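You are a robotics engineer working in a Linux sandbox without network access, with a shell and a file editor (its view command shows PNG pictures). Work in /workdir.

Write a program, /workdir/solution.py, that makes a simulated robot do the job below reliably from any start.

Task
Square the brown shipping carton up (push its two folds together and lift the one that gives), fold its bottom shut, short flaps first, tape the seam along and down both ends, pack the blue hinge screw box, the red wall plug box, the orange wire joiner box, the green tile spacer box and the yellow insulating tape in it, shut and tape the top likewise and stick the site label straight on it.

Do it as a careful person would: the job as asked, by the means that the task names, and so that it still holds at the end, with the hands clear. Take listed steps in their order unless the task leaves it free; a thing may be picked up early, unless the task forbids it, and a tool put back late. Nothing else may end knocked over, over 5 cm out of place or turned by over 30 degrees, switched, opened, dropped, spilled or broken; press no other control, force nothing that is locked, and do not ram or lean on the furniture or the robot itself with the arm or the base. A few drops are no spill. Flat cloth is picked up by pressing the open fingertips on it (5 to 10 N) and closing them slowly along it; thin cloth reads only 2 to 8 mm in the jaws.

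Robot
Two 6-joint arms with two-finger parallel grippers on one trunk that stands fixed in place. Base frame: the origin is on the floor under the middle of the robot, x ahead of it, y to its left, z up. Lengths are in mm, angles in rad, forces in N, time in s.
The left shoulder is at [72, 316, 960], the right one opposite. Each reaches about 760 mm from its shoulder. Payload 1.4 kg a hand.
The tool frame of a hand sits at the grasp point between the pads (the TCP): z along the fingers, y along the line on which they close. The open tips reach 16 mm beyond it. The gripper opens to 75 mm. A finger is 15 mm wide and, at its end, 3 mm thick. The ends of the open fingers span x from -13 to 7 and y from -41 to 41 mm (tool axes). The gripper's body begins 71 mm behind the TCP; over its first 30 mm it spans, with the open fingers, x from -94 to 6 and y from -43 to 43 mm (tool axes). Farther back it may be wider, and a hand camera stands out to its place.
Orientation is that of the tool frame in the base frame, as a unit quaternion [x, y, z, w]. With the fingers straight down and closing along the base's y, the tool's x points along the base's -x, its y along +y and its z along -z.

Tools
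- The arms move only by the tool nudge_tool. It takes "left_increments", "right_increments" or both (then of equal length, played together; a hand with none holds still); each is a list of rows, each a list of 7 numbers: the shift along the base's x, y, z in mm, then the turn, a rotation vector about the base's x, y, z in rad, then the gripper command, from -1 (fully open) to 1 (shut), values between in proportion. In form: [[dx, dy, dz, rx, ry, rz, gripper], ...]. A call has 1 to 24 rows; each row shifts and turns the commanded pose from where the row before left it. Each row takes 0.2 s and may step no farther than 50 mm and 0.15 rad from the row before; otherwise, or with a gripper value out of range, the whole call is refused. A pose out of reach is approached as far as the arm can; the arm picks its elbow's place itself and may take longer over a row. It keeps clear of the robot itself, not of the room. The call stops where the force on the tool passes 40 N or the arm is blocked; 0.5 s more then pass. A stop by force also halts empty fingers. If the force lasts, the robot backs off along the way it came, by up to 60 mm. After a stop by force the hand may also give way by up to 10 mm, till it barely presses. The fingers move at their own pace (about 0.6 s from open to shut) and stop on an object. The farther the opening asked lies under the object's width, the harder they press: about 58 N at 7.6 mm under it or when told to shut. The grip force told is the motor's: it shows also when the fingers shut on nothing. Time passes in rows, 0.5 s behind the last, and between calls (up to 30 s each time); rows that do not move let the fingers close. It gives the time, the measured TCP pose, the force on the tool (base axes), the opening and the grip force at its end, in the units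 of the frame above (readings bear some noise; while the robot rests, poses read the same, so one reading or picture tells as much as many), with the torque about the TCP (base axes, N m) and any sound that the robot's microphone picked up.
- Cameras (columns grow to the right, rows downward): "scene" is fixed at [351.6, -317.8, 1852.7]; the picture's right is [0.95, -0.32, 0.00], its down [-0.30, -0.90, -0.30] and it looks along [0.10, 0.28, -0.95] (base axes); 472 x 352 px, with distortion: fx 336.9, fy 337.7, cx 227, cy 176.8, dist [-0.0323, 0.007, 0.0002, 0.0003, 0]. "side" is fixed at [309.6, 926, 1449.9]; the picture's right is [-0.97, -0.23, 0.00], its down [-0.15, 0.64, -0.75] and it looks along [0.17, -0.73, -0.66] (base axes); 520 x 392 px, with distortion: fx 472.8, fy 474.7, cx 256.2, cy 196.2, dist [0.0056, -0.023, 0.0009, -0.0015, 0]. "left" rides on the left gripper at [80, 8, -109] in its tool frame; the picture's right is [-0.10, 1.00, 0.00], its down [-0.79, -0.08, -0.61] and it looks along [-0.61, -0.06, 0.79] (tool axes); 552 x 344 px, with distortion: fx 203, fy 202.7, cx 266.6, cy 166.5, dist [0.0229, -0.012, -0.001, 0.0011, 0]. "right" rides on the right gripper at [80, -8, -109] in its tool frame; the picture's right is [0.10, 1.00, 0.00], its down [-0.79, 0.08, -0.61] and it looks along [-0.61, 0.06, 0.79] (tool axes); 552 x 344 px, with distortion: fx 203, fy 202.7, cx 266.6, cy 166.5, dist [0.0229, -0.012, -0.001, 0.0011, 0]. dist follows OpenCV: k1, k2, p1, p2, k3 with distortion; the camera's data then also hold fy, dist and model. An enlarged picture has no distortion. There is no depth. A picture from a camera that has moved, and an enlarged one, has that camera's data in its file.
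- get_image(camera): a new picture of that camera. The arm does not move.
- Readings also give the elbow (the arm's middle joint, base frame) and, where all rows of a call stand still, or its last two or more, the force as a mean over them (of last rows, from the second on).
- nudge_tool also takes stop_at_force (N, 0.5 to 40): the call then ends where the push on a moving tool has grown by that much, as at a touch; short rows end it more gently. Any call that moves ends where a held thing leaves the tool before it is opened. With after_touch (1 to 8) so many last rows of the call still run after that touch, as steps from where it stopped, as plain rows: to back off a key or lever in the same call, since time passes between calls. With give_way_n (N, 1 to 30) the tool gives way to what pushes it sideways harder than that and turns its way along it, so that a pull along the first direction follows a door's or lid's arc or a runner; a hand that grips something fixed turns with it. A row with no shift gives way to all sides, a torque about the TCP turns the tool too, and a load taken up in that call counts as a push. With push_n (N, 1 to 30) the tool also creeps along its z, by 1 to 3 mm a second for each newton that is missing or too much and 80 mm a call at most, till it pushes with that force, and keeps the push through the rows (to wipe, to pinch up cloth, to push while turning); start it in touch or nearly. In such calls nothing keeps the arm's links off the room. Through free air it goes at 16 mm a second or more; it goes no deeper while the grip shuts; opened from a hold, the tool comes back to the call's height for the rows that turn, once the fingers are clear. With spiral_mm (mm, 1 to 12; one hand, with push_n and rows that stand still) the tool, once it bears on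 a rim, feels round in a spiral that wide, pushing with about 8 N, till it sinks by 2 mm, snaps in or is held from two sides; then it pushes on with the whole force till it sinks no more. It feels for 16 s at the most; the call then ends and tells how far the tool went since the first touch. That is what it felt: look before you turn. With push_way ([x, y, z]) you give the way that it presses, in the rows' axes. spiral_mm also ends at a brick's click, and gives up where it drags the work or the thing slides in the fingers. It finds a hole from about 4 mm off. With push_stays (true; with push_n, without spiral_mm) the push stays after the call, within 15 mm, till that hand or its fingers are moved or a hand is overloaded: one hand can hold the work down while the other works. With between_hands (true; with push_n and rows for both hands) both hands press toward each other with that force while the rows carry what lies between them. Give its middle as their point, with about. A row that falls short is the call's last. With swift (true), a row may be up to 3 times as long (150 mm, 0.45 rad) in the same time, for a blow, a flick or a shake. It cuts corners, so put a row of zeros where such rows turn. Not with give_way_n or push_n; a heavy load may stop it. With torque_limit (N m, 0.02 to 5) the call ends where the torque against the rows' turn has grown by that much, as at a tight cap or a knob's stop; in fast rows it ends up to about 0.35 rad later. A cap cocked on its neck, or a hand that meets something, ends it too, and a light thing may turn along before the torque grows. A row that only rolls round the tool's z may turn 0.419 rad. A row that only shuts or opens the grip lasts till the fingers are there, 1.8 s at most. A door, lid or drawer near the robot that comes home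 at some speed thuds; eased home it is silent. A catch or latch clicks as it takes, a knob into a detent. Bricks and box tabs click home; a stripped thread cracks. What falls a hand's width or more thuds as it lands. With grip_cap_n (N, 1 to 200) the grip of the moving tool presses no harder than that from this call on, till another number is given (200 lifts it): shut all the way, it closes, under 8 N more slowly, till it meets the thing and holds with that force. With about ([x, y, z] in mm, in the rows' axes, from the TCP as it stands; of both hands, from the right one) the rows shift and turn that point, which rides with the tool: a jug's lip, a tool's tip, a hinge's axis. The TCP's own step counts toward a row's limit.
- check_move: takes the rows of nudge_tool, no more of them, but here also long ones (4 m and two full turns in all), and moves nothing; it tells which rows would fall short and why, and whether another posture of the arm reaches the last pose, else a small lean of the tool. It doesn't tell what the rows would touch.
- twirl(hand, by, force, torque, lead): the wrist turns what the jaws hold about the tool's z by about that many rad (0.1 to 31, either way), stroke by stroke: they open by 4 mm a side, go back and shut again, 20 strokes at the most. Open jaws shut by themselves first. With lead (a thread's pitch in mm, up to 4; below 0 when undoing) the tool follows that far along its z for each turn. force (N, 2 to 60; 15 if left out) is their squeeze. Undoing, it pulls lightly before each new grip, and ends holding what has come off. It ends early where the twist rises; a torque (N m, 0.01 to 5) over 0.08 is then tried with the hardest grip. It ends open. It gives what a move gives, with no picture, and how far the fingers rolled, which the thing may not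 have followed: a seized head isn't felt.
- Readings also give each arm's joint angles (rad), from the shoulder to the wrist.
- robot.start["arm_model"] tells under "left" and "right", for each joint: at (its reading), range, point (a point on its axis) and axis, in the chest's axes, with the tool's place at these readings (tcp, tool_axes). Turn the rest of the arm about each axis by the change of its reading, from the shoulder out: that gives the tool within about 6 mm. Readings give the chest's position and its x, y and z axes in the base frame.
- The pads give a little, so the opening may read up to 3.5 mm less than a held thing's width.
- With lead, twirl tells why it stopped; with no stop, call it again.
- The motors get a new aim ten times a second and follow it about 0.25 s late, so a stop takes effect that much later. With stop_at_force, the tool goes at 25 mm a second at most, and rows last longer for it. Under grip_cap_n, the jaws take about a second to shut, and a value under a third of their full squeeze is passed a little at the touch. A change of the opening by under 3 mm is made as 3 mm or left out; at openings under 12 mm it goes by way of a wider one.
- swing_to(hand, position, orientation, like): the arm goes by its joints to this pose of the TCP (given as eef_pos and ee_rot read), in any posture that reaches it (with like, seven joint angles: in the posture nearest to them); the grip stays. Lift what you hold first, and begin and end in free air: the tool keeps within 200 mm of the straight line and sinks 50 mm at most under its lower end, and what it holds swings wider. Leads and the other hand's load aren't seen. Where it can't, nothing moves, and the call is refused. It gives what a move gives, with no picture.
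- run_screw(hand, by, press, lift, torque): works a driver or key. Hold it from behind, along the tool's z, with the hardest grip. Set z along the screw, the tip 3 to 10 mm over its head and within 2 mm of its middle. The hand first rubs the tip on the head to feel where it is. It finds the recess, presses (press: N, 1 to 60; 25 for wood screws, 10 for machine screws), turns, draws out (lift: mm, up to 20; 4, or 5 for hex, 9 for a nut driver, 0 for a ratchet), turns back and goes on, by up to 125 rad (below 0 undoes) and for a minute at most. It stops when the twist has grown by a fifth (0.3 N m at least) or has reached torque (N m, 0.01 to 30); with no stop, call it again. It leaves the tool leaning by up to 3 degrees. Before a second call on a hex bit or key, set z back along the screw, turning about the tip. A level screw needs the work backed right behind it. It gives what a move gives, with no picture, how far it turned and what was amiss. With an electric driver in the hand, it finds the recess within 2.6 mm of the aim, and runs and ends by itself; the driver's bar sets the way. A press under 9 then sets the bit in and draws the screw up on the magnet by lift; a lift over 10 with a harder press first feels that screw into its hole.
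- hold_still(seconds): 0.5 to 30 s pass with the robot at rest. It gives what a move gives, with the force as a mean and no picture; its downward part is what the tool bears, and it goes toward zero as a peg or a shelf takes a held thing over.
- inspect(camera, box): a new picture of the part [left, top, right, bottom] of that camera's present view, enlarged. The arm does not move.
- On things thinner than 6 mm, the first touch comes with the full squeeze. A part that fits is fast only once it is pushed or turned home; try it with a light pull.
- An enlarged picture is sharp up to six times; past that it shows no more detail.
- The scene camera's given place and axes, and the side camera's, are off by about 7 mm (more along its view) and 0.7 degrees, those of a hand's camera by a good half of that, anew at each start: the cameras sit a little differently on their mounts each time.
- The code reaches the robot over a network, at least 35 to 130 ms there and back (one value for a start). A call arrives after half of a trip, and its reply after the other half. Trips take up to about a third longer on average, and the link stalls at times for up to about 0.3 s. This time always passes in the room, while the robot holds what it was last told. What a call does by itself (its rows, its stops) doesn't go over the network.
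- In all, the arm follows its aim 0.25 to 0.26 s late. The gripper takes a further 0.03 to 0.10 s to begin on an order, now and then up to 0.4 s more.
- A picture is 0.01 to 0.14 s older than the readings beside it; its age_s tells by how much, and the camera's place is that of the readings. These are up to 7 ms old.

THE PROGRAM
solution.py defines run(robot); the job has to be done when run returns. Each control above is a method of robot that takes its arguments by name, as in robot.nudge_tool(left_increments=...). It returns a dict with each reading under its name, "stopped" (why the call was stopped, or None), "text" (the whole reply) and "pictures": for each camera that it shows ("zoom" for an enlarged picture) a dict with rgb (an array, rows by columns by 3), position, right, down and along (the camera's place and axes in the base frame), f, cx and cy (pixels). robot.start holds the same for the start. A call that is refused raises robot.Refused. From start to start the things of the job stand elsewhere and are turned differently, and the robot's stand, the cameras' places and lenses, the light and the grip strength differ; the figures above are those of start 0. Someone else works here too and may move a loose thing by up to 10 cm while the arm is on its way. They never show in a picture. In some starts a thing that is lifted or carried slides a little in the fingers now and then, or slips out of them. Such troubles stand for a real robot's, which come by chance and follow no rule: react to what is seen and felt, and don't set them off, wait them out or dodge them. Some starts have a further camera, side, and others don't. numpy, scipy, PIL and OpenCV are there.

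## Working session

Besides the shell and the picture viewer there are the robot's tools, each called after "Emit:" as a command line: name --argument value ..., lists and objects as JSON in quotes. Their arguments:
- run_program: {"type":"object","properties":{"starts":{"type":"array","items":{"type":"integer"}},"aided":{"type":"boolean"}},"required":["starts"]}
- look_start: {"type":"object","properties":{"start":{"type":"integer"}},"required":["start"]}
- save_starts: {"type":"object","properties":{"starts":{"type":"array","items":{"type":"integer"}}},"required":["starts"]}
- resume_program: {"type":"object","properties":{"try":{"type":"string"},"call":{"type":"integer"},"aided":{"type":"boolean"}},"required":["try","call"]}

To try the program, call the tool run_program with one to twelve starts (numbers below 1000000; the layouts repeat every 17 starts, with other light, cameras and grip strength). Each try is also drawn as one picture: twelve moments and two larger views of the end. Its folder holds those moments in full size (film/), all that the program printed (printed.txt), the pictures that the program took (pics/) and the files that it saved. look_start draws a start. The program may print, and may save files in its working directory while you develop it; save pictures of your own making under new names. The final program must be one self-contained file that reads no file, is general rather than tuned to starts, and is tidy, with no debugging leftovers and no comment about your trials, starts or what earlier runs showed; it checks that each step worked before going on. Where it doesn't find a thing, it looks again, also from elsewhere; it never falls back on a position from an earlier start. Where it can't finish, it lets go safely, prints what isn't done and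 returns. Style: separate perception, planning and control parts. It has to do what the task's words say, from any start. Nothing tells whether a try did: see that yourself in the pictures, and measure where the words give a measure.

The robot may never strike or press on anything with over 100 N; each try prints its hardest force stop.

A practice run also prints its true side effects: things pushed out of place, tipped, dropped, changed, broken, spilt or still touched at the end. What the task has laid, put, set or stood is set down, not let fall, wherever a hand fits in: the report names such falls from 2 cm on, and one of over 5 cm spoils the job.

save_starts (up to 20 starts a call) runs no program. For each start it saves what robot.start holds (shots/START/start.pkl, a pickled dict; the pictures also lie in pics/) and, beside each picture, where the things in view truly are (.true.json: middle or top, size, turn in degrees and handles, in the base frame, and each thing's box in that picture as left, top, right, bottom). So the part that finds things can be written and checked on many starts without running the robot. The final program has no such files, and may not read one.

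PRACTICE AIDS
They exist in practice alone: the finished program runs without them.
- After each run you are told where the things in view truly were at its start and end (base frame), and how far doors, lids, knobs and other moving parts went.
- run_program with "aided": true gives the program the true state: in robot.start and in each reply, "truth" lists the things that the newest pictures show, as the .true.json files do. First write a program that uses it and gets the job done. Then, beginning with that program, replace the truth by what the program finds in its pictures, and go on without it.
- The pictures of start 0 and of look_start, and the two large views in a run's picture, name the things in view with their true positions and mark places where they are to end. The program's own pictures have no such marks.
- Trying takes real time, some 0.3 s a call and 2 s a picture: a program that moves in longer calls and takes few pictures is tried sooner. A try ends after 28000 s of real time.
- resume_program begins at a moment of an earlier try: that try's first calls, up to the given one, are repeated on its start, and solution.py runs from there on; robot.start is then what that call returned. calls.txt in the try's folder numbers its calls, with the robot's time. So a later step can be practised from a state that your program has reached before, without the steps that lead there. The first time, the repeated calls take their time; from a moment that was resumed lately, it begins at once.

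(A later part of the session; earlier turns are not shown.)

```bash
cd /workdir; cat src/g_calib.py src/h_eyes.py src/j_route.py
```

```text
# ======================================================================================
# PERCEPTION: calibration of the cameras and the joints against each other
# ======================================================================================
FINGER_EDGES = (((5.5, 41, 13.5), (5.5, 45.1, -10.2)), ((5.5, 45.1, -10.2), (5.5, 55, -34)),
                ((-6.5, 37.5, 14.8), (-25.6, 37.5, -10.7)))
SCENE_DOUBT = vec(5, 5, 9, 0.008, 0.008, 0.008)
ARM_DOUBT = vec(0.01, 0.012, 0.015, 0.035, 0.025, 0.045, 6, 6, 6, 0.008, 0.008, 0.008, 0.006, 0.006, 0.006)

# One picture by a hand at joints q: marks on the table, and their directions from the camera.
Shot = collections.namedtuple('Shot', 'q marks directions')


def find_mount(hand, views):
    """The hand camera's place in the tool frame, from the outline of the open fingers in its pictures."""
    blend = views[0].seen_from(Pose(2 * TABLE_Z * Z) * MOUNT[hand])
    blend.rgb = np.mean([view.rgb for view in views], 0)
    lines = [(vec(*a) * (1, s, 1), vec(*b) * (1, s, 1)) for a, b in FINGER_EDGES for s in (-1, 1)]

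    def fingers(shift):
        return [Box(Pose((a + b) / 2 + shift + 2 * TABLE_Z * Z, tool_axes(b - a, X)), (0, 0, norm(b - a))) for a, b in lines]

    shift, share = fit_edges([blend], fingers, (0, 0, 0), (3.5, 3.5, 3.5), piece=8)
    return MOUNT[hand].moved(-shift) if share > 0.7 else MOUNT[hand]


def texture(rgb):
    grey = np.log(rgb.mean(-1, dtype=np.float32) + 8)
    return cv2.GaussianBlur(grey, (0, 0), 1.2) - cv2.GaussianBlur(grey, (0, 0), 7)


class Marks:
    """The stains and scratches on the table and on the flat carton, as the scene camera shows them."""
    PATCH = 14

    def __init__(self, views, carton):
        chart = Chart(views, (170, -720), (930, 620), TABLE_Z)
        local = carton.ground.inv() * chart.points
        on_carton = (np.abs(local[..., 0]) < 141) & (np.abs(local[..., 1] + 85) < 211)
        chart.points[on_carton, 2] += np.interp(local[on_carton, 1], (-50, 120), (13, 8))
        chart.paint(views)
        hsv = cv2.cvtColor(cv2.GaussianBlur(chart.rgb, (0, 0), 2), cv2.COLOR_RGB2HSV)
        _, saturation, value = np.median(hsv[300:800, 150:400].reshape(-1, 3), 0)
        dark = cv2.morphologyEx(((hsv[..., 1] > saturation + 60) | (hsv[..., 2] < 0.62 * value)).astype(np.uint8), cv2.MORPH_OPEN, disc(3))
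        pale = cv2.morphologyEx((hsv[..., 1] < 0.45 * saturation).astype(np.uint8), cv2.MORPH_OPEN, disc(12))
        bare = 1 - cv2.dilate(dark | pale, np.ones((45, 45)))
        self.points, self.step, self.texture = chart.points, chart.step, texture(chart.rgb)
        self.spots = cv2.goodFeaturesToTrack(self.texture, 600, 0.004, 12, mask=bare, blockSize=9)[:, 0].astype(int)

    def match(self, view, search):
        """The marks that a hand's picture shows within `search` chart pixels of their places, and where in it."""
        colours, seen = view.sample(self.points)
        seen &= np.linalg.norm(self.points - view.pose.p, axis=-1) < 2.2 * (view.pose.p[2] - TABLE_Z)
        seen = cv2.erode(seen.astype(np.uint8), np.ones((2 * self.PATCH + 1,) * 2), borderValue=0)
        wide, found = np.pad(texture(colours), search), []
        for x, y in self.spots[seen[self.spots[:, 1], self.spots[:, 0]] > 0] - self.PATCH:
            size = 2 * self.PATCH + 1
            likeness = cv2.matchTemplate(wide[y:y + size + 2 * search, x:x + size + 2 * search],
                                         self.texture[y:y + size, x:x + size], cv2.TM_CCOEFF_NORMED)
            _, best, _, (i, j) = cv2.minMaxLoc(likeness)
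            if best > 0.75 and 0 < i < 2 * search and 0 < j < 2 * search:
                peak = [(a - c) / (2 * (a - 2 * b + c) - 1e-9) for a, b, c in (likeness[j, i - 1:i + 2], likeness[j - 1:j + 2, i])]
                mark = self.points[y + self.PATCH, x + self.PATCH]
                found.append((mark, mark + self.step * vec(i - search + peak[0], j - search + peak[1], 0)))
        marks, shown = np.array(found).reshape(-1, 2, 3).transpose(1, 0, 2)
        return marks, view.project(shown)

    def shot(self, view, q):
        """The marks in a hand's picture that agree on one place of its camera; None if they are too few."""
        for search, tolerance in ((32, 2.5), (6, 1.2), (3, 0.8)):
            marks, pixels = self.match(view, search)
            if len(marks) < 10:
                return None
            directions, back = view.normalised(pixels), view.pose.inv()
            found, turn, shift, agree = cv2.solvePnPRansac(marks, directions, np.eye(3), None, log_rot(back.R).reshape(3, 1),
                                                           back.p.reshape(3, 1), True, 300, tolerance / view.K[0, 0])
            if not found or len(agree) < 10:
                return None
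            view = view.seen_from(Pose(shift.ravel(), exp_rot(turn.ravel())).inv())
        return Shot(q, marks[agree.ravel()], directions[agree.ravel()])


def calibrate(scene, mounts, shots):
    """The scene camera's pose and the two arms that best explain the hands' shots, and the misfit in pixels."""
    def models(x):
        shift, turn = np.split(x[:6] * SCENE_DOUBT, 2)
        arms = {}
        for hand, errors in zip(HANDS, x[6:].reshape(2, -1) * ARM_DOUBT):
            zeros, stand_shift, stand_turn, mount_turn = np.split(errors, (6, 9, 12))
            arms[hand] = Arm(hand, zeros, stand_shift, stand_turn, mounts[hand].turned(exp_rot(mount_turn), TIP))
        return Pose(scene.p + shift, exp_rot(turn) @ scene.R), arms

    def misfit(x):
        camera, arms = models(x)
        doubts, gaps = [x], []
        for hand, arm in arms.items():
            tools = [arm.tool(shot.q) for shot in shots[hand]]
            doubts.append(np.mean([tool.p - ideal_arm(hand, shot.q)[2].p for tool, shot in zip(tools, shots[hand])], 0) / 3)
            for tool, shot in zip(tools, shots[hand]):
                rays = (shot.marks - scene.p) @ scene.R @ camera.R.T
                seen = (tool * arm.mount).inv() * (camera.p + rays * (shot.marks[:, 2:] - camera.p[2]) / rays[:, 2:])
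                gap = 200 * (seen[:, :2] / seen[:, 2:] - shot.directions).ravel()
                gaps.append(gap / (1 + gap ** 2 / 4) ** 0.25 * min(1, math.sqrt(20 / len(shot.marks))))
        return np.concatenate(doubts + gaps)

    best = least_squares(misfit, np.zeros(6 + 2 * len(ARM_DOUBT)), diff_step=1e-4, max_nfev=25)
    return (*models(best.x), float(np.sqrt(np.mean(best.fun[len(best.x) + 6:] ** 2))))


# ======================================================================================
# PERCEPTION: taking pictures
# ======================================================================================
class Eyes:
    """Takes pictures and finds the things in them. `body` tells where the arms are."""

    def __init__(self, robot, body):
        self.robot, self.body = robot, body
        self.lenses = {camera: View(robot.start['pictures'][camera]) for camera in ('scene', *HANDS)}
        self.scene = self.lenses['scene'].pose

    def place(self, camera):
        return self.scene if camera == 'scene' else self.body.read(camera) * self.body.model[camera].mount

    def picture(self, camera, points=None):
        """A camera's whole picture, or the part of it that holds the points, enlarged."""
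        pose = self.place(camera)
        if points is None:
            return View(self.robot.get_image(camera=camera)['pictures'][camera], pose)
        box = self.lenses[camera].seen_from(pose).window(points)
        return View(self.robot.inspect(camera=camera, box=box)['pictures']['zoom'], pose)

    def survey(self):
        """The scene camera's picture, then enlarged parts of it that cover the work."""
        tiles = [corners((340, 430, 0)) + (x, y, TABLE_Z) for x in (350, 650) for y in (400, -400, 0)]
        return [self.picture('scene', points) for points in [None] + tiles]

    def chart(self, camera, centre, reach, z=TABLE_Z):
        """A new chart of the surroundings of a point."""
        around = corners((2 * reach, 2 * reach, 0)) + (*centre[:2], z)
        view = self.picture(camera, around if camera == 'scene' else None)
        return Chart([view], around[0, :2], around[-1, :2], z, step=1.0)

    def hidden(self):
        """Balls round what of the robot may hide a thing from the scene camera."""
        return np.vstack([self.body.balls(hand) for hand in HANDS])

    def carton(self, guesses):
        """The carton in the likeliest of the states that it may be in."""
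        points = np.vstack([box.corners() for guess in guesses for box in guess.boxes()])
        views = [self.picture('scene', np.vstack([points + 25, points - 25]))]
        fits = [fit_carton(views, guess, self.hidden(), 24) for guess in guesses]
        carton, share = max(fits, key=lambda fit: fit[1])
        require(share > 0.5, 'the carton is not to be made out')
        return carton


# ======================================================================================
# PLANNING: clearance and free routes
# ======================================================================================
LEVER = vec(520, 520, 420, 280, 200, 90)  # mm that the hand moves, at most, for 1 rad of each joint
ROUTE_LOW, ROUTE_HIGH = vec(-1.4, -1, 0.45, -1.44, 0.3, -1.96), vec(1.4, 1.5, 2.7, 1.44, 2.84, 1.96)


class Obstacles:
    """Many boxes, measured against in one go."""

    def __init__(self, boxes):
        self.R = np.array([box.pose.R for box in boxes])
        self.p = np.array([box.pose.p for box in boxes])[:, None]
        self.half = np.array([box.half for box in boxes])[:, None]

    def clearance(self, balls):
        d = np.abs((balls[:, :3] - self.p) @ self.R) - self.half
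        return float((np.sqrt((np.maximum(d, 0) ** 2).sum(-1)) + np.minimum(d.max(-1), 0) - balls[:, 3]).min())


def gap_between(a, b):
    return float((cdist(a[:, :3], b[:, :3]) - a[:, 3:] - b[:, 3]).min())


class Space:
    """What one arm, with the given outline of its hand, has to keep clear of."""

    def __init__(self, arm, outline, boxes, other_arm=None):
        self.arm, self.outline, self.other_arm = arm, outline, other_arm
        self.obstacles = Obstacles(list(boxes) + TRUNK + [TABLE])

    def clearance(self, q):
        balls = self.arm.balls(q, self.outline)
        room = self.obstacles.clearance(balls)
        return room if self.other_arm is None else min(room, gap_between(balls, self.other_arm))

    def ease(self, pose, enough):
        """The clearance at a tool pose, up to `enough`, less a penalty where a joint is near its end."""
        q = self.arm.joints(pose)
        strain = max(0.0, 0.1 - joint_margin(q))
        return -100 * strain - 50 if strain > 0.1 else min(self.clearance(q), enough) - 100 * strain

    def route(self, start, goal, wanted=25.0):
        """Joint waypoints from start to goal; near a tight end the route only has to gain room."""
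        ends = [(q, self.clearance(q)) for q in (start, goal)]
        rng = np.random.default_rng(1)

        def length(a, b):
            return norm((a - b) * LEVER)

        def reach(a, b):
            """The share of the straight way from a to b that is free."""
            t, last, whole = 0.0, 0.0, max(length(a, b), 1e-6)
            while last < 1:
                q = a + t * (b - a)
                spare = self.clearance(q) - min([wanted] + [c - 2 + 0.05 * length(q, end) for end, c in ends])
                if spare < 0:
                    break
                t, last = min(1.0, t + max(8.0, 0.6 * spare) / whole), t
            return last

        def grow(tree, target):
            """Extends the tree's nearest branch toward the target; True when it gets there."""
            branch = tree[int(np.argmin(np.linalg.norm((np.array([b[-1] for b in tree]) - target) * LEVER, axis=1)))]
            share = reach(branch[-1], target)
            if share > 0:
                tree.append(branch + [branch[-1] + (share if share == 1 else 0.8 * share) * (target - branch[-1])])
            return share == 1

        def shortened(path):
            for _ in range(60):
                i, j = sorted(rng.integers(0, len(path) - 1, 2))
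                whole = rng.random() < 0.5
                a, b = (path[i], path[j + 1]) if whole else (path[k] + rng.random() * (path[k + 1] - path[k]) for k in (i, j))
                if i < j and reach(a, b) == 1:
                    path = path[:i + 1] + ([] if whole else [a, b]) + path[j + 1:]
            return path

        if reach(start, goal) == 1:
            return [goal]
        trees = [[[start]], [[goal]]]
        low, high = np.min([ROUTE_LOW, start, goal], 0), np.max([ROUTE_HIGH, start, goal], 0)
        above = [self.arm.joints(self.arm.tool(q).moved(up * Z).backed(back))
                 for up, back in ((70, 0), (50, 60), (150, 0), (130, 80)) for q in (start, goal)]
        for turn in range(1200):
            own, other = trees[turn % 2], trees[1 - turn % 2]
            centre = own[rng.integers(len(own))][-1] if rng.random() < 0.6 else start + rng.random() * (goal - start)
            target = above[turn] if turn < len(above) else centre + rng.normal(size=6) * rng.uniform(20, 130) / LEVER.clip(250)
            grow(own, np.clip(target, low, high))
            if grow(other, own[-1][-1]):
                return shortened(trees[0][-1] + trees[1][-1][-2::-1])[1:]
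        require(wanted > 10, 'no free way for the %s arm' % self.arm.hand)
        return self.route(start, goal, wanted - 8)

    def poses(self, start, goal):
        """The route as tool poses, about a row apart."""
        poses = []
        for q in self.route(start, goal):
            a, b = self.arm.tool(start), self.arm.tool(q)
            n = math.ceil(max(norm(a.p - b.p) / 36, a.angle_to(b) / 7, np.abs(q - start).max() / 0.14, 1))
            poses += [self.arm.tool(start + (q - start) * (i + 1) / n) for i in range(n)]
            start = q
        return poses

    def way_up(self, pose, rise):
        """Tool poses that lead up out of a narrow place, each as free as a small sidestep can make it."""
        rng, path = np.random.default_rng(2), [pose]
        while path[-1].p[2] < pose.p[2] + rise:
            above = path[-1].moved(12 * Z)
            steps = np.vstack([np.zeros(6), rng.normal(size=(50, 6)) * (2.5, 2.5, 0, 0.025, 0.025, 0.01)])
            trials = [(above.turned(exp_rot(step[3:]), above.p).moved(step[:3]), norm(step / (1, 1, 1, 0.01, 0.01, 0.01))) for step in steps]
            path.append(max(trials, key=lambda trial: self.ease(trial[0], 14) - 0.15 * trial[1])[0])
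        return path
```

```bash
cd /workdir; cat src/k_poses.py src/m_arms.py src/n_work.py
```

```text
# ======================================================================================
# PLANNING: hand poses for the work on the carton (K is the carton's frame)
# ======================================================================================
SITE = vec(440, -15)  # where the carton stands while it is closed and packed: within both hands' reach
PARKED = vec(-1.45, -0.15, 1.75, 1.45, 1.57, 0)
READY = vec(-0.75, -0.1, 1.55, 1.2, 1.57, 0)
CALIBRATION_JOINTS = ((-0.46, 0.4, 2.04, 0.77, 0.91, 1.79), (0.0, 0.45, 1.3, 1.25, 1.57, 0.6), (0.72, 0.9, 1.01, 1.35, 1.53, 0.38),
                      (0.63, 0.98, 0.8, 1.32, 1.46, -1.27), (0.82, 0.19, 2.36, -0.29, 1.53, -1.87),
                      (0.54, -0.22, 2.79, -0.29, 1.66, -1.88), (-0.86, 0.46, 1.86, 1.18, 0.79, -0.49))
CORNER = vec(5, 0, 16)  # the shut fingertips' corner on the camera's side
END_FLAP = {'left': LEFT, 'right': RIGHT}


def touch(frame, point, axes, force=(0, 0, 0), tip=TIP):
    """The tool pose that has `tip` at a point and pushes there with a force; all three are given in the frame."""
    return (frame * Pose(vec(*point) - axes @ tip, axes)).pushing(frame.R @ force, frame * point)


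def flap_axes(flap, angle):
    """A flap's direction from its crease, and the normal of its outer face."""
    return cos(angle) * Z + sin(angle) * INWARD[flap], sin(angle) * Z - cos(angle) * INWARD[flap]


def on_flap(flap, angle, out, gap=0.0, y=0.0):
    """The point `out` from a flap's crease and `gap` off its middle layer."""
    crease = LONG_HINGE * Z - HALF_W * INWARD[flap] if flap in (NEAR, FAR) else SHORT_HINGE * Z - HALF_L * INWARD[flap]
    way, normal = flap_axes(flap, angle)
    return crease + out * way + gap * normal + y * Y


def flat_site(room, arms):
    """Where to square the flat carton up: within both arms' reach, clear of the other things, and little moved."""
    now, boxes = room.carton, room.boxes(without=('carton',))
    everything, fixtures = Obstacles(boxes), Obstacles(room.boxes(without=('carton', *GOODS)))
    left, right = (Space(arms[hand], hand_balls(0), boxes) for hand in HANDS)
    rim = [(x, y, 12) for x, y in ((-137, -290), (137, -290), (137, 130), (-137, 130))]
    outline = np.vstack([beads(a, b, 4, 15) for a, b in zip(rim, rim[1:] + rim[:1])])

    def cost(carton):
        sliding = [(placed(outline, now.ground.blend(carton.ground, t)), 15 * t - 5) for t in (0.5, 1)]
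        fixed, loose = (max(0, max(wanted - things.clearance(balls) for balls, wanted in sliding)) for things in (fixtures, everything))
        eases = (left.ease(wedge(carton, -150, 10), 6), left.ease(before_top_flap(carton.but(shear=0).pose), 6),
                 right.ease(at_right_fold(carton, -301, 10), 6))
        return 5 * fixed + loose + 4 * (18 - sum(eases)) + 0.5 * abs(carton.x - 485) + 0.2 * abs(carton.y - SITE[1]) + 2 * abs(carton.yaw)

    best = min((now.but(x=x, y=y, yaw=yaw) for x in range(445, 516, 14) for y in range(-45, 130, 14) for yaw in (-8, 0, 8)), key=cost)
    return now if cost(now) < cost(best) + 30 else best


def on_flat_carton(carton, hand, height, force=(0, 0, 0)):
    """A fingertip on one of the flat carton's two upper panels."""
    spot = vec(0, 50, 10) if hand == 'left' else vec(0, -180, 13)
    return touch(carton.ground, spot + height * Z, heading(72, -25 * SIDE[hand]), force)


def wedge(carton, x, z, force=(0, 0, 0)):
    """The left fingertips, pointing in between the flat carton's two layers of flaps."""
    return touch(carton.ground, (x, -25, z), tool_axes((1, 0, -1.1), Y), force)


def at_right_fold(carton, y, z, force=(0, 0, 0), lean=0.2):
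    return touch(carton.ground, (-30, y, z), tool_axes((0.1, lean, -1), -X), force)


def raising_wall(carton, angle, force=(0, 0, 0)):
    """The right fingertips behind the right wall, which has been raised by that angle."""
    y, z = -120 + min(angle, 90) / 15 - 155 * cos(angle) - 6 * sin(angle), 155 * sin(angle) - 2
    return at_right_fold(carton, y, z, force, lean=0.2 + min(angle, 100) / 180)


def on_top_flap(K, bend):
    """The left hand's grip on the lying carton's topmost flap, which is bent up by that angle."""
    grip = Pose(on_flap(FAR, 0, FLAP - 18), tool_axes((0, -sin(52), -cos(52)), Y))
    return K * grip.turned(rot(Y, bend), on_flap(FAR, 0, 0))


def astride_top_flap(K):
    return Pose(on_top_flap(K, 0).p + 3 * Z, on_top_flap(K, 25).R)


def before_top_flap(K):
    return astride_top_flap(K).moved(42 * K.R[:, 2] + 14 * Z)


def tipping_up(carton):
    """The left hand's way that lifts the lying carton by its topmost flap and stands it on the site."""
    K, edge, path = carton.pose, vec(-FLANK, 0, -carton.depth), []
    for angle, lift, t in ((9, 2, 0), (18, 8, 0), (30, 15, 0.4), (45, 15, 0.7), (60, 15, 1), (70, 10, 1), (80, 4, 1), (90, 0, 1)):
        R = rot(Z, (1 - t) * carton.yaw) @ rot(Y, angle - 90)
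        foot = (1 - t) * (K * edge) + t * vec(SITE[0] - FLANK, SITE[1], 0)
        hand = on_top_flap(Pose(vec(*foot[:2], TABLE_Z + lift) - R @ edge, R), max(25 - angle, 8 * cos(angle)))
        path.append(hand.pushing(1.2 * Z if lift else 0 * Z, hand.p))
    return path


def on_standing_flap(carton, hand):
    """A grip from above on the upright short flap at a hand's end."""
    return carton.pose * Pose(on_flap(END_FLAP[hand], 0, FLAP - 14), heading(70, carton.shear))


def on_end_wall(K, hand, x, z, gap=0.0, press=0.0, lift=0.0):
    """A nearly level fingertip, which does not slip, on the wall at a hand's end."""
    s = SIDE[hand]
    return touch(K, (x, s * (END + gap), z), heading(8, -68 * s, -90 * s), (0, -s * press, lift), vec(-3, 0, 16))


def on_short_flap(K, hand, angle, gap=2.0, push=0.0):
    """A fingertip on the short flap at a hand's end; it stays nearly level, so as not to slip, while the flap is steep."""
    flap, pitch = END_FLAP[hand], np.interp(angle, (0, 45, 70, 90, 120), (8, 12, 40, 60, 75))
    force = -push * (flap_axes(flap, min(angle, 90))[1] + 0.3 * Z)
    return touch(K, on_flap(flap, angle, 70 - angle / 13, gap), heading(pitch, -72 * SIDE[hand]), force, CORNER)


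def folding_short_flap(K, hand, angle):
    """One hand folds its short flap to an angle while the other keeps the carton from sliding away."""
    push = min(1 + angle / 4, 3.8 + angle / 60)
    return {hand: on_short_flap(K, hand, angle, push=push), OTHER[hand]: on_end_wall(K, OTHER[hand], 0, 35, press=max(0, push * cos(angle)))}


def bridging(K, height, press=0.0):
    """The right hand laid over both short flaps, to hold them down with its fingertips and its back edge."""
    point = vec(-47, 60, SHORT_HINGE + CARD / 2 + height)
    axes = rot(Z, 15) @ rot(Y, -10) @ heading(48, 90, 180)
    return touch(K, point, axes, -press / 2 * Z, vec(-13, 0, 16)).pushing(-press / 2 * Z, K * (point - 100 * Y))


def on_far_flap_end(K, angle, bending=False):
    """The left hand's pinch on the end of the far flap; bending it, the hand pushes nearly straight down."""
    way, normal = flap_axes(FAR, angle)
    across = 6.4 * min(1, 0.3 + angle / 10)
    force = -across * normal - min(9, across * cos(angle) / max(sin(angle), 0.01)) * way if bending else 0 * Z
    return touch(K, on_flap(FAR, angle, 55, y=HALF_L - 35), tool_axes(-sin(65) * Y - cos(65) * way, -way), force, vec(0, 0, 16))


def on_far_flap(K, angle, gap=3.0, press=0.0):
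    return touch(K, on_flap(FAR, angle, 62, gap, -30), heading(55, 70, 90), -press * Z, CORNER)


def on_near_flap(K, angle, gap=3.0, press=0.0):
    point = on_flap(NEAR, angle, 72 - angle / 15, gap, angle / 3 - 5)
    return touch(K, point, heading(35, -45), -press * flap_axes(NEAR, angle)[1], CORNER)


PALM_OPENING = 60


def palm(K, x, y, azimuth, height=0.0, force=(0, 0, 0)):
    """The flat of the left hand's lower finger on the closed flaps."""
    tip = vec(-3, -PALM_OPENING / 2 - 3, 16)
    pose = touch(K, (x, y, TOP + height), heading(19, azimuth, 90), tip=tip)
    return pose.pushing(K.R @ force, pose * (tip - 15 * Z))


# ======================================================================================
# PLANNING: the tape gun and the label
# ======================================================================================
GUN_GRIP = vec(-29, 0, -3)                                # where on its handle the gun is taken
HANGING_GUN = Pose((39.8, -1.4, 23.2), rot(Y, -18))       # how it comes to hang in the tool frame
LABEL_GRIP = -40.0


def gun_grip(gun):
    return gun * Pose(GUN_GRIP, heading(90))


def hoisting_gun(gun):
    """The right hand's way that lifts the lightly held handle, so that the gun swings down to hang from it."""
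    steps = ((3, 34, 90), (10, 94, 85), (16, 164, 75), (25, 224, 65), (50, 294, 55), (90, 304, 30), (130, 314, 2))
    return [gun * Pose(GUN_GRIP + (ahead, 5, up), heading(pitch)) for ahead, up, pitch in steps]


def lowering_gun(home, held, angle, height=0.0, borne=1.8):
    """The right hand's pose that has the gun standing on its toe at an angle; less and less, as it swings back."""
    pivot = vec(-42, 0, 0)
    point = home.turned(rot(home.R[:, 1], angle), home * GUN_TOE) * pivot + height * Z
    steep = 68 - deg(math.atan2(held.R[0, 0], held.R[2, 0]))
    axes = heading(90 + (steep - 90) * angle / 68, home.yaw)
    return Pose(point - axes @ (held * pivot), axes).pushing(borne * Z, point)


def rolling(K, held, y, z, lean, force=(0, 0, 0), azimuth=0.0):
    """The right hand's pose that has the gun's roller over the seam at y, z, its handle leaning to the right."""
    gun = touch(K, (0, y, z), rot(Z, azimuth) @ rot(X, lean) @ rot(Y, 90), force, ROLLER)
    tool = gun * held.inv()
    return Pose(tool.p, tool.R, gun.loads)


def label_place(K):
    return K * level_pose(-41, 0, TOP, 90)


def on_label_end(label, x, z, azimuth, pitch=18.0, back=0.0):
    """The right hand's pinch on the label's free end."""
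    return touch(label, (x, 0, z), heading(pitch, azimuth, 90), tip=vec(-3, 0, 16 + back))


def on_label(label, x, y, z, press=0.0):
    return touch(label, (x, y, z), heading(50, -140), -press * Z)


# ======================================================================================
# PLANNING: packing
# ======================================================================================
SLOTS = dict(zip(GOODS, ((-37, -62), (37, -62), (37, 36), (-37, 36), (0, 0))))
FLOOR = 2 * CARD - TOP  # height of the carton's floor in its frame
SPARE = 10              # by how much the fingers open to let go

# grip: the tool in the thing's frame; pick and place: tool poses
Packing = collections.namedtuple('Packing', 'ease grip pick place')


def goods_balls(goods):
    length, width, height = goods.size
    if goods.round:
        return np.column_stack([ring((0, 0, 0), (length - height) / 2)[::3], np.full(11, height / 2)])
    ends = corners(vec(length, width, height) - 8)
    return np.vstack([beads(a, b, 4, 15) for a, b in zip(ends[:4], ends[4:])])


def grips(goods):
    """Ways to hold a thing across its width, from above."""
    height = goods.size[2]
    for tilt, along in itertools.product(range(-10, 31, 5), (0,) if goods.round else (-22, -11, 0, 11, 22)):
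        yield abs(tilt) / 15 + abs(along) / 22, Pose((along, 0, max(height / 2 - 6, 20 - height / 2 + 13 * sin(abs(tilt)))), heading(90 - tilt, 180))


def leaning(pose, goods, lean):
    """A thing that is tipped sideways on its lower edge."""
    return (pose * Pose(R=rot(X, lean))).moved(goods.size[1] / 2 * sin(abs(lean)) * Z)


def plan_packing(arm, room, goods, slot):
    """The grip that suits both taking a thing from where it lies and setting it down at the slot."""
    boxes, lying, width = room.boxes(without=(goods,)), room.goods[goods], goods.size[1]
    picking, placing = Space(arm, hand_balls(min(75, width + 20)), boxes), Space(arm, hand_balls(width + SPARE), boxes)
    turns = range(0, 360, 20) if goods.round else (0, 180)
    plans = []
    for strain, grip in grips(goods):
        places = [(leaning(slot, goods, lean) * grip, lean) for lean in (0, -6, 6, -12, 12)]
        place_ease, place = max(((placing.ease(pose, 7) - abs(lean) / 8, pose) for pose, lean in places), key=lambda p: p[0])
        if place_ease > -4:
            picks = [(lying * Pose(R=rot(Z, turn) @ rot(X, lean)) * grip, lean) for turn in turns for lean in (0, -12, 12, -24, 24)]
            pick_ease, pick = max(((min(picking.ease(pose, 7), picking.ease(pose.backed(45), 7)) - abs(lean) / 6, pose)
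                                   for pose, lean in picks), key=lambda p: p[0])
            plans.append(Packing(pick_ease + place_ease - strain, grip, pick, place))
    require(plans, 'no way to set the %s down' % goods.name)
    return max(plans, key=lambda plan: plan.ease)


def slot_pose(room, goods):
    x, y = SLOTS[goods]
    under = GOODS[2].size[2] if goods.round else 0
    return room.carton.pose * level_pose(x, y, FLOOR + under + goods.size[2] / 2, 90)


# ======================================================================================
# CONTROL: moving the arms
# ======================================================================================
# What a hand carries, in its tool frame.
Load = collections.namedtuple('Load', 'balls weight centre')


class Arms:
    """Turns paths of true tool poses into calls of nudge_tool, and the robot's readings into true poses."""

    def __init__(self, robot):
        self.robot, self.reply, self.moves = robot, robot.start, 0
        self.model = {hand: Arm(hand) for hand in HANDS}
        self.load = dict.fromkeys(HANDS)
        self.sent = {hand: self.reported(hand) for hand in HANDS}  # the aim that the robot has
        self.goal = {hand: self.read(hand) for hand in HANDS}      # the true pose that this aim is meant to give
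        self.opening = {hand: self.width(hand) for hand in HANDS}

    def reported(self, hand):
        return Pose(self.reply[hand + '_eef_pos'], Rotation.from_quat(self.reply[hand + '_ee_rot']).as_matrix())

    def joints(self, hand):
        return np.delete(np.array(self.reply[hand + '_joint angles'], float), 2)

    def read(self, hand):
        return self.model[hand].tool(self.joints(hand))

    def tip(self, hand):
        return self.read(hand) * TIP

    def width(self, hand):
        return self.reply[hand + '_grip_width']

    def outline(self, hand):
        fingers = hand_balls(round(self.width(hand)))
        return np.vstack([fingers, self.load[hand].balls]) if self.load[hand] else fingers

    def balls(self, hand):
        return self.model[hand].balls(self.joints(hand), self.outline(hand))

    def aim_for(self, hand, pose):
        load = self.load[hand]
        return self.model[hand].command(pose.pushing(load.weight * Z, pose * load.centre) if load else pose)

    def play(self, aims, loose=False, **options):
        """Sends one aim per row for each hand. With `loose`, the fingers may lose touch with what is between them."""
        first, count = 0, max(len(path) for path in aims.values())
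        while first < count:
            last, rows = min(first + 24, count), {}
            for hand, path in aims.items():
                rows[hand + '_increments'] = []
                for aim in path[first:last]:
                    shift, turn = aim.p - self.sent[hand].p, log_rot(aim.R @ self.sent[hand].R.T)
                    grip = 1 - 2 * self.opening[hand] / 75
                    rows[hand + '_increments'].append([round(float(v), 5) for v in (*shift, *turn, max(-1, grip))])
                    self.sent[hand] = aim
            self.reply = self.robot.nudge_tool(**rows, **options)
            self.moves += 1
            why = self.reply['stopped'] or ('out of reach' if 'hand out of reach' in self.reply['text'] else None)
            if why:
                for hand in aims:
                    if self.reply['stopped'] or hand + ' hand out of reach' in self.reply['text']:
                        self.sent[hand] = self.reported(hand)
                row = re.search(r'in row (\d+)', self.reply['text'])
                if not (loose and row and 'left the tool' in why):
                    self.goal.update({hand: self.read(hand) for hand in aims})
                    raise Trouble('the move was stopped: ' + why)
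                rest = {hand: path[min(first + int(row.group(1)), count - 1):] for hand, path in aims.items()}
                return self.play(self.in_rows(rest, 30, 7), loose, **options)
            first = last

    def in_rows(self, aims, step, turn):
        """Straight lines through the aims, cut into rows; the hands reach their aims together."""
        rows, at = {hand: [] for hand in aims}, {hand: self.sent[hand] for hand in aims}
        for leg in range(max(len(path) for path in aims.values())):
            to = {hand: path[min(leg, len(path) - 1)] for hand, path in aims.items()}
            n = max(1, math.ceil(max(max(norm(to[h].p - at[h].p) / step, at[h].angle_to(to[h]) / turn) for h in aims)))
            for hand in aims:
                rows[hand] += [at[hand].blend(to[hand], (i + 1) / n) for i in range(n)]
            at = to
        return rows

    def move(self, goals, step=30.0, turn=7.0, **options):
        """Takes each hand in `goals` to its pose, or through its list of poses, by `step` mm and `turn` degrees a row."""
        goals = {hand: path if isinstance(path, list) else [path] for hand, path in goals.items()}
        self.goal.update({hand: path[-1] for hand, path in goals.items()})
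        aims = {hand: [self.aim_for(hand, pose) for pose in path] for hand, path in goals.items()}
        self.play(self.in_rows(aims, step, turn), **options)

    def go(self, hand, goal, **options):
        self.move({hand: goal}, **options)

    def shift(self, hand, by, **options):
        self.go(hand, self.goal[hand].moved(by), **options)

    def settle(self, hand, pose, within=1.0):
        """Takes up what the joints' friction leaves between the hand and a pose that it has been sent to."""
        for _ in range(3):
            if norm(pose.p - self.read(hand).p) > within:
                self.shift(hand, pose.p - self.read(hand).p)

    def wait(self, seconds):
        self.reply = self.robot.hold_still(seconds=seconds)

    def grip(self, openings, cap=None, rows=1):
        """Opens or shuts the fingers to these openings in mm; `cap` limits their squeeze from now on."""
        if cap or any(self.opening[hand] != opening for hand, opening in openings.items()):
            self.opening.update(openings)
            self.play({hand: [self.sent[hand]] * rows for hand in openings}, loose=True, **({'grip_cap_n': cap} if cap else {}))


# ======================================================================================
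# CONTROL: what all steps share
# ======================================================================================
class Work:
    """The robot at its table: its arms, its eyes, and what it knows of the things."""

    def __init__(self, robot):
        self.arms, self.room = Arms(robot), Room()
        self.eyes = Eyes(robot, self.arms)
        self.guesses, self.carton_seen_at = [], None
        self.gun_held = self.gun_home = None

    def space(self, hand, boxes=None):
        boxes = self.room.boxes() if boxes is None else boxes
        return Space(self.arms.model[hand], self.arms.outline(hand), boxes, self.arms.balls(OTHER[hand]))

    def travel(self, hand, goal, boxes=None):
        """Takes a hand to a pose, or its arm to joint angles, round all that is in the way."""
        start, end = self.arms.joints(hand), self.arms.model[hand].joints(goal) if isinstance(goal, Pose) else goal
        require(joint_margin(end) > -0.05, 'the %s hand does not reach there' % hand)
        if np.abs(end - start).max() > 0.03 or isinstance(goal, Pose):
            self.arms.go(hand, self.space(hand, boxes).poses(start, end), step=48, turn=8.4)

    def stand_back(self, posture=READY):
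        """Takes the empty hands out of the work, the higher one first."""
        for hand in sorted(HANDS, key=lambda hand: -self.arms.read(hand).p[2]):
            if not self.arms.load[hand]:
                self.travel(hand, posture)

    def expect(self, *cartons):
        """Notes the states that the carton may be in next; the first is the one aimed at."""
        self.guesses = list(cartons) + [self.room.carton]

    def suppose(self, carton):
        """Plans from now on round the carton in that state."""
        self.room.carton = carton

    def carton(self, stand_back=True):
        """The carton as it is now; looked at anew if the arms have moved since."""
        if self.carton_seen_at != self.arms.moves:
            if stand_back:
                self.stand_back()
            self.room.carton = self.eyes.carton(self.guesses or [self.room.carton])
            self.guesses, self.carton_seen_at = [], self.arms.moves
        return self.room.carton
```

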